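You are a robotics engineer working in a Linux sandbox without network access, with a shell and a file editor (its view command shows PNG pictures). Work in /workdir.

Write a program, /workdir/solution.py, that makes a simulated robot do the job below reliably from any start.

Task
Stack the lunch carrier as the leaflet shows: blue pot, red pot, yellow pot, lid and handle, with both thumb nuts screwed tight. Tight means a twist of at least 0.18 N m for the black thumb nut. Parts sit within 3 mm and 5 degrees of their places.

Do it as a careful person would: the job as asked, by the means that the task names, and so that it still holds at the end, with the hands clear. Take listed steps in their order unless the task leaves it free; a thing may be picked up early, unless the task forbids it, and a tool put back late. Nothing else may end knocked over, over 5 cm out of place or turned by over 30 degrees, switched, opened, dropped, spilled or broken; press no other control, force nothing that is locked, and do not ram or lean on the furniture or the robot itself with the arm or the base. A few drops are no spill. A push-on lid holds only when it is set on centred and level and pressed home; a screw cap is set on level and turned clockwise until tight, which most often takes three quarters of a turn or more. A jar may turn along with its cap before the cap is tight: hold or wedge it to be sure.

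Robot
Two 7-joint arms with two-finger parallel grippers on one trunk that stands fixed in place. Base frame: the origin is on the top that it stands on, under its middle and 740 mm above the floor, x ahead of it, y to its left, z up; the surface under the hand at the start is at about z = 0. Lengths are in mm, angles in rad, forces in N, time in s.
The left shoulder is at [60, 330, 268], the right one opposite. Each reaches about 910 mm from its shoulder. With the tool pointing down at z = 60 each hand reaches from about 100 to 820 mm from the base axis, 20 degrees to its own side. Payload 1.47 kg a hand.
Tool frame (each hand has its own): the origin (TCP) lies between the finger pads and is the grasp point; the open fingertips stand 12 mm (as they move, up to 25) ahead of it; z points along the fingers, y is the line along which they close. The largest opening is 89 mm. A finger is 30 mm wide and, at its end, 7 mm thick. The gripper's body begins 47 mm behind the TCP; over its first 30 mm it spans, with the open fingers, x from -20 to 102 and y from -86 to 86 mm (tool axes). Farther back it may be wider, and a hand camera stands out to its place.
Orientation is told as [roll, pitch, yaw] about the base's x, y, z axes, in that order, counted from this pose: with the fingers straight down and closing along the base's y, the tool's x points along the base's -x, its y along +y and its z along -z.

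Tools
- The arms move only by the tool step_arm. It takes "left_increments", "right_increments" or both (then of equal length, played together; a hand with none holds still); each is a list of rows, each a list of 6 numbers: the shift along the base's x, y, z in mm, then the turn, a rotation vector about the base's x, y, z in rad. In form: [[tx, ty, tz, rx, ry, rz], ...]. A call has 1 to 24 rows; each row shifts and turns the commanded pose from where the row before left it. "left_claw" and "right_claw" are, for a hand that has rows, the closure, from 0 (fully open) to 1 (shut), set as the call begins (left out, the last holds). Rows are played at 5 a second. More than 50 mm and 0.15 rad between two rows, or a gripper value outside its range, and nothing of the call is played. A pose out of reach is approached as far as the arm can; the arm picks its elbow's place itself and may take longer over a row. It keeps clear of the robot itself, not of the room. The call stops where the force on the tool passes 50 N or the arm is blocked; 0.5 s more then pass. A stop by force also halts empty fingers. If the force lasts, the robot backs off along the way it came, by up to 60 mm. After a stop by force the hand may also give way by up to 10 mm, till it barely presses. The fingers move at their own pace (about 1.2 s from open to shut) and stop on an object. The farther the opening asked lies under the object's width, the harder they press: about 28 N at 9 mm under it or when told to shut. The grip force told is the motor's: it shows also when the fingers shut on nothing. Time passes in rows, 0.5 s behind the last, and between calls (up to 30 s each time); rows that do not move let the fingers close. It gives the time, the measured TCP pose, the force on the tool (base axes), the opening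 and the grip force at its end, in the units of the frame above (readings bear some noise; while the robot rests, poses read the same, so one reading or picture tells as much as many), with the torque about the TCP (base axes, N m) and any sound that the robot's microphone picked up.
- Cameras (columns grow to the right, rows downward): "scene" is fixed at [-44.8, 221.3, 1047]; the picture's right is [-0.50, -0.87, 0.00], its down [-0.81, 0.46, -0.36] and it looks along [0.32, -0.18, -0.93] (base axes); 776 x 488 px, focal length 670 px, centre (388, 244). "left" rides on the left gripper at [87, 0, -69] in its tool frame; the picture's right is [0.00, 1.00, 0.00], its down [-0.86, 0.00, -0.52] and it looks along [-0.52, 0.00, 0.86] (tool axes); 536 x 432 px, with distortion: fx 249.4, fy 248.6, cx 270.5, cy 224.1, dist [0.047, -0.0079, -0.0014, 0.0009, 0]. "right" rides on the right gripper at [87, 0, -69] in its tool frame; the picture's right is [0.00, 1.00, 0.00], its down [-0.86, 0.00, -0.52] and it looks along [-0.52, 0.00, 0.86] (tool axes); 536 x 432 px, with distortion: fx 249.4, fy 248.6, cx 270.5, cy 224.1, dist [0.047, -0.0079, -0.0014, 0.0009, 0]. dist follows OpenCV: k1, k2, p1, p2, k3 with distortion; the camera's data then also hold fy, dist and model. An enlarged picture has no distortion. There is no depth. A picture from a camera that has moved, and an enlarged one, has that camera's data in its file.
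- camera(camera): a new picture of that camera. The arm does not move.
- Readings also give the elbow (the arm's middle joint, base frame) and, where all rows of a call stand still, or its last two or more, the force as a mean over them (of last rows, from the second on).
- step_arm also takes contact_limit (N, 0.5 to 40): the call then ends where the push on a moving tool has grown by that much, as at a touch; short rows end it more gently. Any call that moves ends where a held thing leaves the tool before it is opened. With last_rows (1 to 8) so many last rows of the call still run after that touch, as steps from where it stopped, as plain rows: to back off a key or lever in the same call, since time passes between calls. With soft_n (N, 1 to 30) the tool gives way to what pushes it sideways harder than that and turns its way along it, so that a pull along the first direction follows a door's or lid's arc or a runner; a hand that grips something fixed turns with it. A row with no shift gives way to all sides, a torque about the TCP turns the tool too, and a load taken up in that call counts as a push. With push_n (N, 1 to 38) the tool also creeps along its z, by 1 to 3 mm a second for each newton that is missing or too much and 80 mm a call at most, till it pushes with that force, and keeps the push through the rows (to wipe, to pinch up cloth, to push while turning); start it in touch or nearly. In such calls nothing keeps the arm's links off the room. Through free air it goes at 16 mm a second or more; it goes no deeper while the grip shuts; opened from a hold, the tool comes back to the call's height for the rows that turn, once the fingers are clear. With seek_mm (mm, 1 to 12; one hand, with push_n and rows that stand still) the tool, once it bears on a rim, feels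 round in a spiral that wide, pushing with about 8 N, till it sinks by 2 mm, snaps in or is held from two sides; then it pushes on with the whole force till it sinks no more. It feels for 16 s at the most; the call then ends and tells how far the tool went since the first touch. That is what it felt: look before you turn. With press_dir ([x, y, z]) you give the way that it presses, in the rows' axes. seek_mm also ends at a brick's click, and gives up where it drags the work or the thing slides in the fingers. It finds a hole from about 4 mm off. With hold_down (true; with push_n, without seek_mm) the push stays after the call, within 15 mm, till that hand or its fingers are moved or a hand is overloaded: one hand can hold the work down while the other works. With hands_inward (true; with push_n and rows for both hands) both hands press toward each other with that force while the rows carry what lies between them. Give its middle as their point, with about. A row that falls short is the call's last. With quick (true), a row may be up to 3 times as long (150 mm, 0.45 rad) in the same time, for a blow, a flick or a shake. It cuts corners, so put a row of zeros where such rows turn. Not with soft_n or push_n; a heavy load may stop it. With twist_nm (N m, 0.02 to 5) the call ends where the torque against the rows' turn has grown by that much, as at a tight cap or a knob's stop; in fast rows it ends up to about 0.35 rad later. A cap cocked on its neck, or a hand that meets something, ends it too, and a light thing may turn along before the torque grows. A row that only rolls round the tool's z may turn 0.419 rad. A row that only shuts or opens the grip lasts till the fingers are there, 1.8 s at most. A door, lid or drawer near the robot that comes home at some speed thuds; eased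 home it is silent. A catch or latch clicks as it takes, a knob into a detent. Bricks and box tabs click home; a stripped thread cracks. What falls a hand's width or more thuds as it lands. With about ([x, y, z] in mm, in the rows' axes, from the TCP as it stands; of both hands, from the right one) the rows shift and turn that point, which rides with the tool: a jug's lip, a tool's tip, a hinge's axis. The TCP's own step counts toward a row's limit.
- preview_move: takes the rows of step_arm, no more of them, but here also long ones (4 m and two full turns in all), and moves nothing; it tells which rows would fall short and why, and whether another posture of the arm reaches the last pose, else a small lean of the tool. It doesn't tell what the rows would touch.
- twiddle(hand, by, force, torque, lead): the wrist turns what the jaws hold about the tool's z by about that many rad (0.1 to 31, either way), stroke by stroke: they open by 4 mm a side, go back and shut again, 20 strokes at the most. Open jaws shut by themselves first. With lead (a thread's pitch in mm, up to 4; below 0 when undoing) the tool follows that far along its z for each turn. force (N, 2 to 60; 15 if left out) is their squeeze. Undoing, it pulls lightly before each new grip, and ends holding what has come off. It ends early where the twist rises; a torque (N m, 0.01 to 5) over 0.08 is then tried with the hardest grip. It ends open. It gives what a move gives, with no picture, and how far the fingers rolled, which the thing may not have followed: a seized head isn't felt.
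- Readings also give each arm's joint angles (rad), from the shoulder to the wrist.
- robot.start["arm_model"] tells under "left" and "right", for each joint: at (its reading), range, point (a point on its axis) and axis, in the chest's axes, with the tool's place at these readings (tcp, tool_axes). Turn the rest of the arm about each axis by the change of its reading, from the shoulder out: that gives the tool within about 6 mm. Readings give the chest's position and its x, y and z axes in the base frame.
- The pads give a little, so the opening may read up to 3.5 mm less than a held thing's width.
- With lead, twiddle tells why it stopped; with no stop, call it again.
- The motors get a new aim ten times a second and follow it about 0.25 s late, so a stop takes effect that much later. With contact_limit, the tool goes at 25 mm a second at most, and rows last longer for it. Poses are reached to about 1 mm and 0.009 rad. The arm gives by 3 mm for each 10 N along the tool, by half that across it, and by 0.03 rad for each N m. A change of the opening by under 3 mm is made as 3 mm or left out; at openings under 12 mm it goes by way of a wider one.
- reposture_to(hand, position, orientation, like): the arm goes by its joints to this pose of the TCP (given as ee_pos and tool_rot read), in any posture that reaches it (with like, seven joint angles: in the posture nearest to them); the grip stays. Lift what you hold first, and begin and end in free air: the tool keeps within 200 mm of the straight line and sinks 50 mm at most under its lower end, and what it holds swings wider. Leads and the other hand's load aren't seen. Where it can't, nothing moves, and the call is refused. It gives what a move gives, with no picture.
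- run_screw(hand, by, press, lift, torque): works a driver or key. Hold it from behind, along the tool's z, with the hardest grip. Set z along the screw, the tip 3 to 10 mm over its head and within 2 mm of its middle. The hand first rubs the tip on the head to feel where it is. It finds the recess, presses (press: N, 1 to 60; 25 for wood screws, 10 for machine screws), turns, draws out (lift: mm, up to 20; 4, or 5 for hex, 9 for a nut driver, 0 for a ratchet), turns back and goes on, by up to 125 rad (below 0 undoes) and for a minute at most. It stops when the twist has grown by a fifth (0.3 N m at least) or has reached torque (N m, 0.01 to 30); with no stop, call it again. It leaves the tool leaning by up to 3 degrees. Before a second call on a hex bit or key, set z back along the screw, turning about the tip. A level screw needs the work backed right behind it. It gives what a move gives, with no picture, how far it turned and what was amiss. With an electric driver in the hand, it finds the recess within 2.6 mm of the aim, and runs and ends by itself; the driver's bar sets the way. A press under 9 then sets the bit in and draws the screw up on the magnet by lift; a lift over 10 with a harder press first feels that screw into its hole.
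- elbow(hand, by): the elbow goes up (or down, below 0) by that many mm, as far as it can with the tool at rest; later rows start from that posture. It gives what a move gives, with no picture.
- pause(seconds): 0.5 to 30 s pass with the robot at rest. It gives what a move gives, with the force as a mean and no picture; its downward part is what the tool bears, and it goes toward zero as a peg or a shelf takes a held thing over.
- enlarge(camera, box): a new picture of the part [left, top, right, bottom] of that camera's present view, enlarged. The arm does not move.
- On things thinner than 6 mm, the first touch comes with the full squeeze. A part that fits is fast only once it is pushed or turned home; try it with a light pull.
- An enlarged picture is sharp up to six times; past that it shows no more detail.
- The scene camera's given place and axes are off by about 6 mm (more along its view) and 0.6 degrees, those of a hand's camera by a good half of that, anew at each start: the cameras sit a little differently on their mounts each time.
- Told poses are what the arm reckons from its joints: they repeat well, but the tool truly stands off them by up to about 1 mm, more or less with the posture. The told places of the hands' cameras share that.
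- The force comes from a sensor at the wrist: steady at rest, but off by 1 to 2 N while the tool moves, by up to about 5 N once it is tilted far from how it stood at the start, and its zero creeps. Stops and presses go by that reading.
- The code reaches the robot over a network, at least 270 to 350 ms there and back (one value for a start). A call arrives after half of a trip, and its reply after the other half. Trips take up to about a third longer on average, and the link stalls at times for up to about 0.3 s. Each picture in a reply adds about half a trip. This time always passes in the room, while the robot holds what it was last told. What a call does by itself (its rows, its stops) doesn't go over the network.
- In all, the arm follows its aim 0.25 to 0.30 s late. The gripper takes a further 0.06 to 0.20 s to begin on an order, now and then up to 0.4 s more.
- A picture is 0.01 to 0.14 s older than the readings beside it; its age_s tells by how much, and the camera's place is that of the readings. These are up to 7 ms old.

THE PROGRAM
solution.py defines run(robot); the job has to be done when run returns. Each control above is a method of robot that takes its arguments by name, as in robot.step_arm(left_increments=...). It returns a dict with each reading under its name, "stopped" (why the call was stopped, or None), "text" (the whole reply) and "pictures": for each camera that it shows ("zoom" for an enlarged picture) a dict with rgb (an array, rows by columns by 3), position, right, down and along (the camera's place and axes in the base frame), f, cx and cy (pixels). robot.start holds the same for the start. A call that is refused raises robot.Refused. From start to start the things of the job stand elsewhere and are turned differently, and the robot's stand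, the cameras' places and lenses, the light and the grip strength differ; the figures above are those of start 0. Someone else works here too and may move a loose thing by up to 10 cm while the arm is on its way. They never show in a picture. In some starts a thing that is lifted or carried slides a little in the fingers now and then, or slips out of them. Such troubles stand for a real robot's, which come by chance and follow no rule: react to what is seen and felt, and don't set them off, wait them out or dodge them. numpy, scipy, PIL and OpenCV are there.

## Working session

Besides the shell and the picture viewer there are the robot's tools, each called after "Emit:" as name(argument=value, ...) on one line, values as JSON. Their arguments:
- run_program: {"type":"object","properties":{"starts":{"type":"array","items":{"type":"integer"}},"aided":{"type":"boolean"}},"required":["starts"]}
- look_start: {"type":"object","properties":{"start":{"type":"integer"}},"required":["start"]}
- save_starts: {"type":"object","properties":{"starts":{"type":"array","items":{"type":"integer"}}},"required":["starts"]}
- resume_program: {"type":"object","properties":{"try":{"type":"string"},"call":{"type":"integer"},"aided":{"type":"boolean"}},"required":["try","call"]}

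Start 0 reads:
t: 0.0
left_ee_pos: [418.0, 197.4, 279.4]
left_tool_rot: [-0.002, 0.0, 0.0]
left_force: [0.0, 0.0, 0.0]
left_ft_torque: [0.0, 0.0, 0.0]
left_opening: 88.8
left_grip_force: 0.1
left_joint angles: [1.257, -0.471, -0.756, 2.21, -0.328, 1.3, -2.494]
left_elbow: [64.0, 434.9, 545.9]
right_ee_pos: [378.0, -102.4, 353.1]
right_tool_rot: [0.0, 0.0, 0.0]
right_force: [0.0, 0.0, 0.0]
right_ft_torque: [0.0, 0.0, 0.0]
right_opening: 88.8
right_grip_force: 0.0
right_joint angles: [0.935, -0.305, -0.262, 1.983, -0.079, 1.454, -2.447]
right_elbow: [47.1, -370.0, 562.9]
chest position: [0.0, -0.1, 267.9]
chest axes: [[1.0, -0.0002, 0.0], [0.0002, 1.0, 0.0], [0.0, 0.0, 1.0]]
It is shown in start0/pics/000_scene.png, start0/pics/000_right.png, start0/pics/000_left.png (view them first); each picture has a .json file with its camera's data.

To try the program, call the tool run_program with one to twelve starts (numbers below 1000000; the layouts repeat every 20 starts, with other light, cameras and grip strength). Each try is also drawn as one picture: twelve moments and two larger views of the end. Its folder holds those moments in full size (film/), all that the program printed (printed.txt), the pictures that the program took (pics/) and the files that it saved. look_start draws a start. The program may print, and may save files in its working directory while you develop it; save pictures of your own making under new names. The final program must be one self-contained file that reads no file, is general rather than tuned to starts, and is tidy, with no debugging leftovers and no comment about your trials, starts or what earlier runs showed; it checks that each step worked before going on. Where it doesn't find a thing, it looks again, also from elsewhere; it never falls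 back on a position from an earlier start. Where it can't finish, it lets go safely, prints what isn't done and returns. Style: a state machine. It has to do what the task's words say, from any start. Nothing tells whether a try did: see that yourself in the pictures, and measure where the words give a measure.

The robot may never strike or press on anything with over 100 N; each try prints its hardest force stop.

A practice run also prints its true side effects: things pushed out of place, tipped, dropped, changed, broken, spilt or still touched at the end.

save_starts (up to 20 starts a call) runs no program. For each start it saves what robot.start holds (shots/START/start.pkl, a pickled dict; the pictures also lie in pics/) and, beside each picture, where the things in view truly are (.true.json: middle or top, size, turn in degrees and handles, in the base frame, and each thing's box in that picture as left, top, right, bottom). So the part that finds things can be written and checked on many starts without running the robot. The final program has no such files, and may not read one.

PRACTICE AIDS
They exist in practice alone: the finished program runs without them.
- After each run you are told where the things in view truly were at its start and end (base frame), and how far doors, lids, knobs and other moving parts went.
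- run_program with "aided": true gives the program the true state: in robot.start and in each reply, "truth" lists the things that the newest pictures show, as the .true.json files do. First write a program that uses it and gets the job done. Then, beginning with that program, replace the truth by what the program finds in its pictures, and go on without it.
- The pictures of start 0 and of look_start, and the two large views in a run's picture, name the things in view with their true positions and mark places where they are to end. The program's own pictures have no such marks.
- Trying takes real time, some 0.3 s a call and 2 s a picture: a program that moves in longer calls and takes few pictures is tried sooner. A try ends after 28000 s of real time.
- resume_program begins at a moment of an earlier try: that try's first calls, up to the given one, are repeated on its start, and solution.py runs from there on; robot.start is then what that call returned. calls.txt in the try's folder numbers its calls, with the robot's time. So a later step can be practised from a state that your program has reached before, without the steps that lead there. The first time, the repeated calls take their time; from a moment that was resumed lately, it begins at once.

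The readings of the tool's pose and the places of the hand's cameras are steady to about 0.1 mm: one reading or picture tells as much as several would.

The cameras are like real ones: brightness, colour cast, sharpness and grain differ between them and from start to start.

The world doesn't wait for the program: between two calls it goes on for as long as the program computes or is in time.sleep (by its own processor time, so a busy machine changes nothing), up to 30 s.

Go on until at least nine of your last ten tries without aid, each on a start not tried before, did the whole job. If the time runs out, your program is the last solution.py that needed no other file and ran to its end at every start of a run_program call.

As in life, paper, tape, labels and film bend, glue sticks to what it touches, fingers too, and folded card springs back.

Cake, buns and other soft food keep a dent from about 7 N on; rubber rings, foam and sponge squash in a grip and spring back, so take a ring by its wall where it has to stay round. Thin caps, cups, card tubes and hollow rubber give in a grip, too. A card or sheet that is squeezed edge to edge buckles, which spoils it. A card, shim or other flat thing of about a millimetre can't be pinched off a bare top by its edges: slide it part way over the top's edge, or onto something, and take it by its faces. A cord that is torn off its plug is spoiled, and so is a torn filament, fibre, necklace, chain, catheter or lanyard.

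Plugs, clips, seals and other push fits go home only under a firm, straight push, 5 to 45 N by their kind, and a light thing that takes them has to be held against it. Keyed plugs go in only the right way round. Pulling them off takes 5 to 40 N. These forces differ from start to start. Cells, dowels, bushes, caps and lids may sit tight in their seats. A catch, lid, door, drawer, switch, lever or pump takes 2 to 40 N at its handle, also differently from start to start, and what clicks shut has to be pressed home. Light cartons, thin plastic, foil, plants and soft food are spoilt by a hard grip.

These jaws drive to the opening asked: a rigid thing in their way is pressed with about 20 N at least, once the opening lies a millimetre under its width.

```bash
cd /workdir; ls -laR . | head -50; cat start0/pics/*.json; python3 -V; nproc; free -g
```

```text
.:
total 16
drwxr-xr-x  4 agent agent 4096 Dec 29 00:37 .
drwxr-xr-x 22 root  root  4096 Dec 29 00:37 ..
drwxr-xr-x  2 agent agent 4096 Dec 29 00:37 pics
drwxr-xr-x  3 agent agent 4096 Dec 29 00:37 start0

./pics:
total 8
drwxr-xr-x 2 agent agent 4096 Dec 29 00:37 .
drwxr-xr-x 4 agent agent 4096 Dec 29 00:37 ..

./start0:
total 12
drwxr-xr-x 3 agent agent 4096 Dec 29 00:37 .
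drwxr-xr-x 4 agent agent 4096 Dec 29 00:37 ..
drwxr-xr-x 2 agent agent 4096 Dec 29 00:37 pics

./start0/pics:
total 1192
drwxr-xr-x 2 agent agent   4096 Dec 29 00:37 .
drwxr-xr-x 3 agent agent   4096 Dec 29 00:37 ..
-rw-r--r-- 1 agent agent    270 Jan  1  1970 000_left.json
-rw-r--r-- 1 agent agent 310286 Jan  1  1970 000_left.png
-rw-r--r-- 1 agent agent    272 Jan  1  1970 000_right.json
-rw-r--r-- 1 agent agent 334552 Jan  1  1970 000_right.png
-rw-r--r-- 1 agent agent    196 Jan  1  1970 000_scene.json
-rw-r--r-- 1 agent agent 549776 Jan  1  1970 000_scene.png
{"position": [332.3, 197.9, 349.4], "right": [0.0012, 1.0, -0.0027], "down": [0.8558, 0.0004, 0.5173], "along": [0.5173, -0.003, -0.8558], "f": 249.4, "cx": 270.5, "cy": 224.1, "fy": 248.6, "dist": [0.047, -0.0079, -0.0014, 0.0009, 0], "model": "radial", "age_s": 0.023}{"position": [291.7, -102.2, 423.1], "right": [0.0008, 1.0, 0.0002], "down": [0.8557, -0.0007, 0.5174], "along": [0.5174, -0.0002, -0.8557], "f": 249.4, "cx": 270.5, "cy": 224.1, "fy": 248.6, "dist": [0.047, -0.0079, -0.0014, 0.0009, 0], "model": "radial", "age_s": 0.043}{"position": [-44.8, 221.3, 1047.0], "right": [-0.4951, -0.8688, 0.0], "down": [-0.8092, 0.4612, -0.364], "along": [0.3162, -0.1802, -0.9314], "f": 670.4, "cx": 388.0, "cy": 244.0, "age_s": 0.051}Python 3.13.15
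2
               total        used        free      shared  buff/cache   available
Mem:               3           0           3           0           0           3
Swap:              0           0           0
```

View /workdir/start0/pics/000_scene.png

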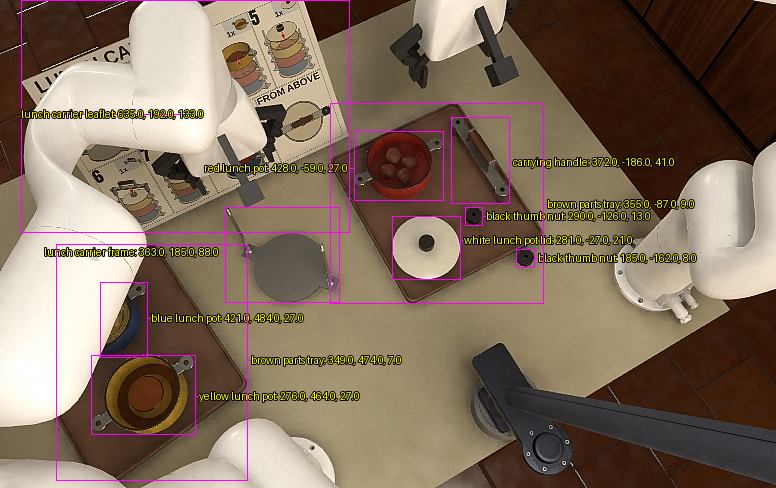

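View /workdir/start0/pics/000_right.png

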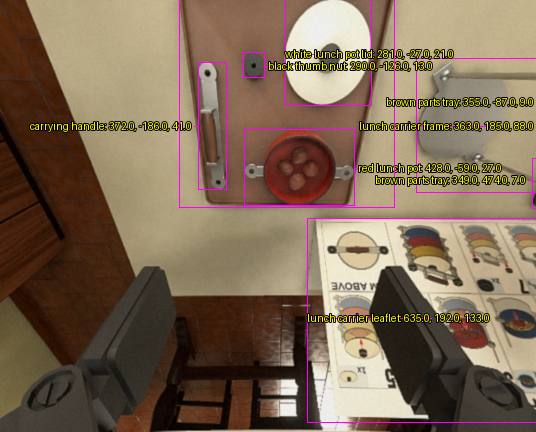

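View /workdir/start0/pics/000_left.png

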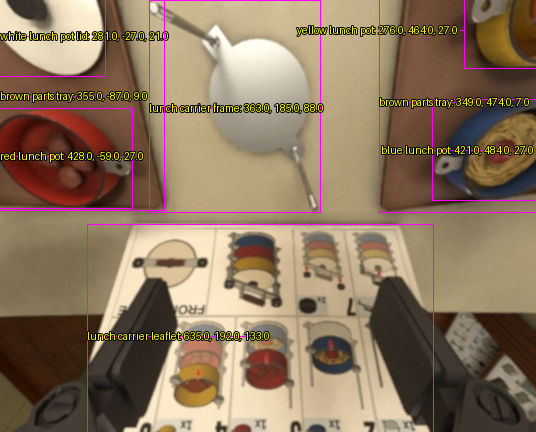

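Emit:
save_starts(starts=[0,1,2,3,4,5,6,7,8,9,10,11,12,13,14,15,16,17,18,19])

```text
shots/0: start.pkl, pics/000_scene.true.json, pics/000_right.true.json, pics/000_left.true.json
shots/1: start.pkl, pics/000_scene.true.json, pics/000_right.true.json, pics/000_left.true.json
shots/2: start.pkl, pics/000_scene.true.json, pics/000_right.true.json, pics/000_left.true.json
shots/3: start.pkl, pics/000_scene.true.json, pics/000_right.true.json, pics/000_left.true.json
shots/4: start.pkl, pics/000_scene.true.json, pics/000_right.true.json, pics/000_left.true.json
shots/5: start.pkl, pics/000_scene.true.json, pics/000_right.true.json, pics/000_left.true.json
shots/6: start.pkl, pics/000_scene.true.json, pics/000_right.true.json, pics/000_left.true.json
shots/7: start.pkl, pics/000_scene.true.json, pics/000_right.true.json, pics/000_left.true.json
shots/8: start.pkl, pics/000_scene.true.json, pics/000_right.true.json, pics/000_left.true.json
shots/9: start.pkl, pics/000_scene.true.json, pics/000_right.true.json, pics/000_left.true.json
shots/10: start.pkl, pics/000_scene.true.json, pics/000_right.true.json, pics/000_left.true.json
shots/11: start.pkl, pics/000_scene.true.json, pics/000_right.true.json, pics/000_left.true.json
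shots/12: start.pkl, pics/000_scene.true.json, pics/000_right.true.json, pics/000_left.true.json
shots/13: start.pkl, pics/000_scene.true.json, pics/000_right.true.json, pics/000_left.true.json
shots/14: start.pkl, pics/000_scene.true.json, pics/000_right.true.json, pics/000_left.true.json
shots/15: start.pkl, pics/000_scene.true.json, pics/000_right.true.json, pics/000_left.true.json
shots/16: start.pkl, pics/000_scene.true.json, pics/000_right.true.json, pics/000_left.true.json
shots/17: start.pkl, pics/000_scene.true.json, pics/000_right.true.json, pics/000_left.true.json
shots/18: start.pkl, pics/000_scene.true.json, pics/000_right.true.json, pics/000_left.true.json
shots/19: start.pkl, pics/000_scene.true.json, pics/000_right.true.json, pics/000_left.true.json
```

Emit:
look_start(start=1)

```text
t: 0.0
left_ee_pos: [332.6, 206.8, 353.1]
left_tool_rot: [0.0, 0.0, 0.0]
left_force: [0.0, 0.0, 0.0]
left_ft_torque: [0.0, 0.0, 0.0]
left_opening: 88.9
left_grip_force: 0.0
left_joint angles: [1.035, -0.679, -0.407, 2.213, -0.251, 1.564, -2.428]
left_elbow: [2.9, 466.0, 526.2]
right_ee_pos: [450.4, -104.7, 260.4]
right_tool_rot: [0.0, 0.0, 0.0]
right_force: [0.0, 0.0, 0.0]
right_ft_torque: [0.0, 0.0, 0.0]
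right_opening: 88.9
right_grip_force: 0.1
right_joint angles: [0.461, -0.082, 0.061, 2.039, 0.005, 1.185, -2.623]
right_elbow: [84.0, -315.1, 564.1]
chest position: [0.2, 0.1, 268.2]
chest axes: [[1.0, -0.0002, 0.0], [0.0002, 1.0, 0.0], [0.0, 0.0, 1.0]]
pictures: runs/002_start1/pics/000_scene.png, runs/002_start1/pics/000_right.png, runs/002_start1/pics/000_left.png
```

```bash
cd /workdir; cat shots/0/pics/000_scene.true.json; echo; python3 -c "
import pickle
s=pickle.load(open('shots/0/start.pkl','rb'))
for k,v in s.items():
    if k=='pictures':
        for c,p in v.items(): print(c,{a:(b if a!='rgb' else b.shape) for a,b in p.items()})
    else: print(k,repr(v))
"; pip list 2>/dev/null; which gcc g++ cc
```

```text
{"time_s": 0.0, "things": [{"name": "lunch carrier frame", "centre": [363.0, 185.0, 88.0], "size": [168.0, 120.0, 176.0], "yaw": -141.0, "tilt": 0, "foot_top_z": [0.0, 177.0], "box": [225, 207, 339, 302]}, {"name": "blue lunch pot", "centre": [421.0, 484.0, 27.0], "size": [170.0, 112.0, 44.0], "yaw": -82.0, "tilt": 0, "foot_top_z": [5.0, 49.0], "box": [100, 282, 147, 357]}, {"name": "red lunch pot", "centre": [428.0, -59.0, 27.0], "size": [170.0, 112.0, 44.0], "yaw": -91.0, "tilt": 0, "foot_top_z": [5.0, 49.0], "box": [354, 131, 443, 200]}, {"name": "yellow lunch pot", "centre": [276.0, 464.0, 27.0], "size": [170.0, 112.0, 44.0], "yaw": -82.0, "tilt": 0, "foot_top_z": [5.0, 49.0], "box": [91, 355, 195, 434]}, {"name": "white lunch pot lid", "centre": [281.0, -27.0, 21.0], "size": [112.0, 112.0, 32.0], "yaw": -91.0, "tilt": 0, "foot_top_z": [5.0, 37.0], "box": [392, 216, 460, 279]}, {"name": "carrying handle", "centre": [372.0, -186.0, 41.0], "size": [171.0, 23.0, 72.0], "yaw": -1.0, "tilt": 0, "foot_top_z": [5.0, 77.0], "box": [451, 117, 509, 203]}, {"name":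 "black thumb nut", "centre": [185.0, -162.0, 8.0], "size": [28.0, 28.0, 15.0], "yaw": -170.0, "tilt": 0, "foot_top_z": [0.0, 15.0], "box": [516, 249, 534, 267]}, {"name": "black thumb nut", "centre": [290.0, -126.0, 13.0], "size": [28.0, 28.0, 15.0], "yaw": 79.0, "tilt": 0, "foot_top_z": [5.0, 20.0], "box": [465, 207, 482, 225]}, {"name": "lunch carrier leaflet", "centre": [635.0, 192.0, 133.0], "size": [420.0, 193.0, 265.0], "yaw": -91.0, "tilt": 0, "foot_top_z": [0.0, 265.0], "box": [21, 0, 349, 232]}, {"name": "brown parts tray", "centre": [355.0, -87.0, 9.0], "size": [260.0, 300.0, 17.0], "yaw": -91.0, "tilt": 0, "foot_top_z": [0.0, 17.0], "box": [330, 103, 543, 303]}, {"name": "brown parts tray", "centre": [349.0, 474.0, 7.0], "size": [260.0, 300.0, 13.0], "yaw": -82.0, "tilt": 0, "foot_top_z": [0.0, 13.0], "box": [56, 244, 247, 480]}]}
stopped None
text 't: 0.0\nleft_ee_pos: [418.0, 197.4, 279.4]\nleft_tool_rot: [-0.002, 0.0, 0.0]\nleft_force: [0.0, 0.0, 0.0]\nleft_ft_torque: [0.0, 0.0, 0.0]\nleft_opening: 88.8\nleft_grip_force: 0.1\nleft_joint angles: [1.257, -0.471, -0.756, 2.21, -0.328, 1.3, -2.494]\nleft_elbow: [64.0, 434.9, 545.9]\nright_ee_pos: [378.0, -102.4, 353.1]\nright_tool_rot: [0.0, 0.0, 0.0]\nright_force: [0.0, 0.0, 0.0]\nright_ft_torque: [0.0, 0.0, 0.0]\nright_opening: 88.8\nright_grip_force: 0.0\nright_joint angles: [0.935, -0.305, -0.262, 1.983, -0.079, 1.454, -2.447]\nright_elbow: [47.1, -370.0, 562.9]\nchest position: [0.0, -0.1, 267.9]\nchest axes: [[1.0, -0.0002, 0.0], [0.0002, 1.0, 0.0], [0.0, 0.0, 1.0]]'
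t 0.0
left_ee_pos [418.0, 197.4, 279.4]
left_tool_rot [-0.002, 0.0, 0.0]
left_force [0.0, 0.0, 0.0]
left_ft_torque [0.0, 0.0, 0.0]
left_opening 88.8
left_grip_force 0.1
left_joint angles [1.257, -0.471, -0.756, 2.21, -0.328, 1.3, -2.494]
left_elbow [64.0, 434.9, 545.9]
right_ee_pos [378.0, -102.4, 353.1]
right_tool_rot [0.0, 0.0, 0.0]
right_force [0.0, 0.0, 0.0]
right_ft_torque [0.0, 0.0, 0.0]
right_opening 88.8
right_grip_force 0.0
right_joint angles [0.935, -0.305, -0.262, 1.983, -0.079, 1.454, -2.447]
right_elbow [47.1, -370.0, 562.9]
chest position [0.0, -0.1, 267.9]
chest axes [[1.0, -0.0002, 0.0], [0.0002, 1.0, 0.0], [0.0, 0.0, 1.0]]
scene {'position': array([ -44.8,  221.3, 1047. ]), 'right': array([-0.4951, -0.8688,  0.    ]), 'down': array([-0.8092,  0.4612, -0.364 ]), 'along': array([ 0.3162, -0.1802, -0.9314]), 'f': 670.4, 'cx': 388.0, 'cy': 244.0, 'age_s': 0.051, 'rgb': (488, 776, 3)}
right {'position': array([ 291.7, -102.2,  423.1]), 'right': array([8.e-04, 1.e+00, 2.e-04]), 'down': array([ 8.557e-01, -7.000e-04,  5.174e-01]), 'along': array([ 5.174e-01, -2.000e-04, -8.557e-01]), 'f': 249.4, 'cx': 270.5, 'cy': 224.1, 'fy': 248.6, 'dist': array([ 0.047 , -0.0079, -0.0014,  0.0009,  0.    ]), 'model': 'radial', 'age_s': 0.043, 'rgb': (432, 536, 3)}
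left {'position': array([332.3, 197.9, 349.4]), 'right': array([ 0.0012,  1.    , -0.0027]), 'down': array([8.558e-01, 4.000e-04, 5.173e-01]), 'along': array([ 0.5173, -0.003 , -0.8558]), 'f': 249.4, 'cx': 270.5, 'cy': 224.1, 'fy': 248.6, 'dist': array([ 0.047 , -0.0079, -0.0014,  0.0009,  0.    ]), 'model': 'radial', 'age_s': 0.023, 'rgb': (432, 536, 3)}
arm_model {'left': {'at': [1.25646, -0.47176, -0.7552, 2.20959, -0.32742, 1.30079, -2.49373], 'range': [[-3.05433, 3.05433], [-2.02458, 2.05949], [-3.05433, 3.05433], [-0.05236, 3.15905], [-3.05433, 3.05433], [-1.65806, 3.10669], [-3.05433, 3.05433]], 'point': [[60.0, 330.0, 0.0], [60.0, 330.0, 0.0], [18.8, 456.6, 261.0], [63.6, 435.4, 278.4], [357.3, 244.0, 258.2], [357.3, 244.0, 258.2], [417.9, 197.9, 161.3]], 'axis': [[0.0, 0.0, -1.0], [0.951, 0.3092, 0.0], [0.1405, -0.4322, -0.8908], [0.5036, 0.8058, -0.3115], [-0.7682, 0.5826, 0.2654], [0.604, 0.797, -0.0016], [-0.0001, 0.0021, 1.0]], 'slides': [False, False, False, False, False, False, False], 'tcp': [417.9, 197.6, 11.5], 'tool_axes': [[-1.0, 0.0006, -0.0001], [0.0006, 1.0, -0.0021], [0.0001, -0.0021, -1.0]]}, 'right': {'at': [0.93585, -0.30561, -0.26162, 1.98269, -0.07802, 1.45438, -2.44678], 'range': [[-3.05433, 3.05433], [-2.02458, 2.05949], [-3.05433, 3.05433], [-0.05236, 3.15905], [-3.05433, 3.05433], [-1.65806, 3.10669], [-3.05433, 3.05433]], 'point': [[60.0, -330.0, 0.0], [60.0, -330.0, 0.0], [7.7, -401.0, 279.5], [47.3, -370.1, 294.7], [319.4, -151.2, 331.9], [319.4, -151.2, 331.9], [377.8, -102.5, 234.9]], 'axis': [[0.0, 0.0, 1.0], [-0.8051, 0.5931, 0.0], [-0.1784, -0.2422, 0.9537], [-0.6314, 0.7715, 0.0778], [0.7629, 0.6361, -0.1155], [-0.6403, 0.7681, 0.0004], [0.0001, 0.0007, -1.0]], 'slides': [False, False, False, False, False, False, False], 'tcp': [377.8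, -102.4, 85.1], 'tool_axes': [[-1.0, 0.0, -0.0001], [0.0, 1.0, 0.0007], [0.0001, 0.0007, -1.0]]}}which: no gcc in (/usr/local/sbin:/usr/local/bin:/usr/sbin:/usr/bin:/sbin:/bin)
which: no g++ in (/usr/local/sbin:/usr/local/bin:/usr/sbin:/usr/bin:/sbin:/bin)
which: no cc in (/usr/local/sbin:/usr/local/bin:/usr/sbin:/usr/bin:/sbin:/bin)
```

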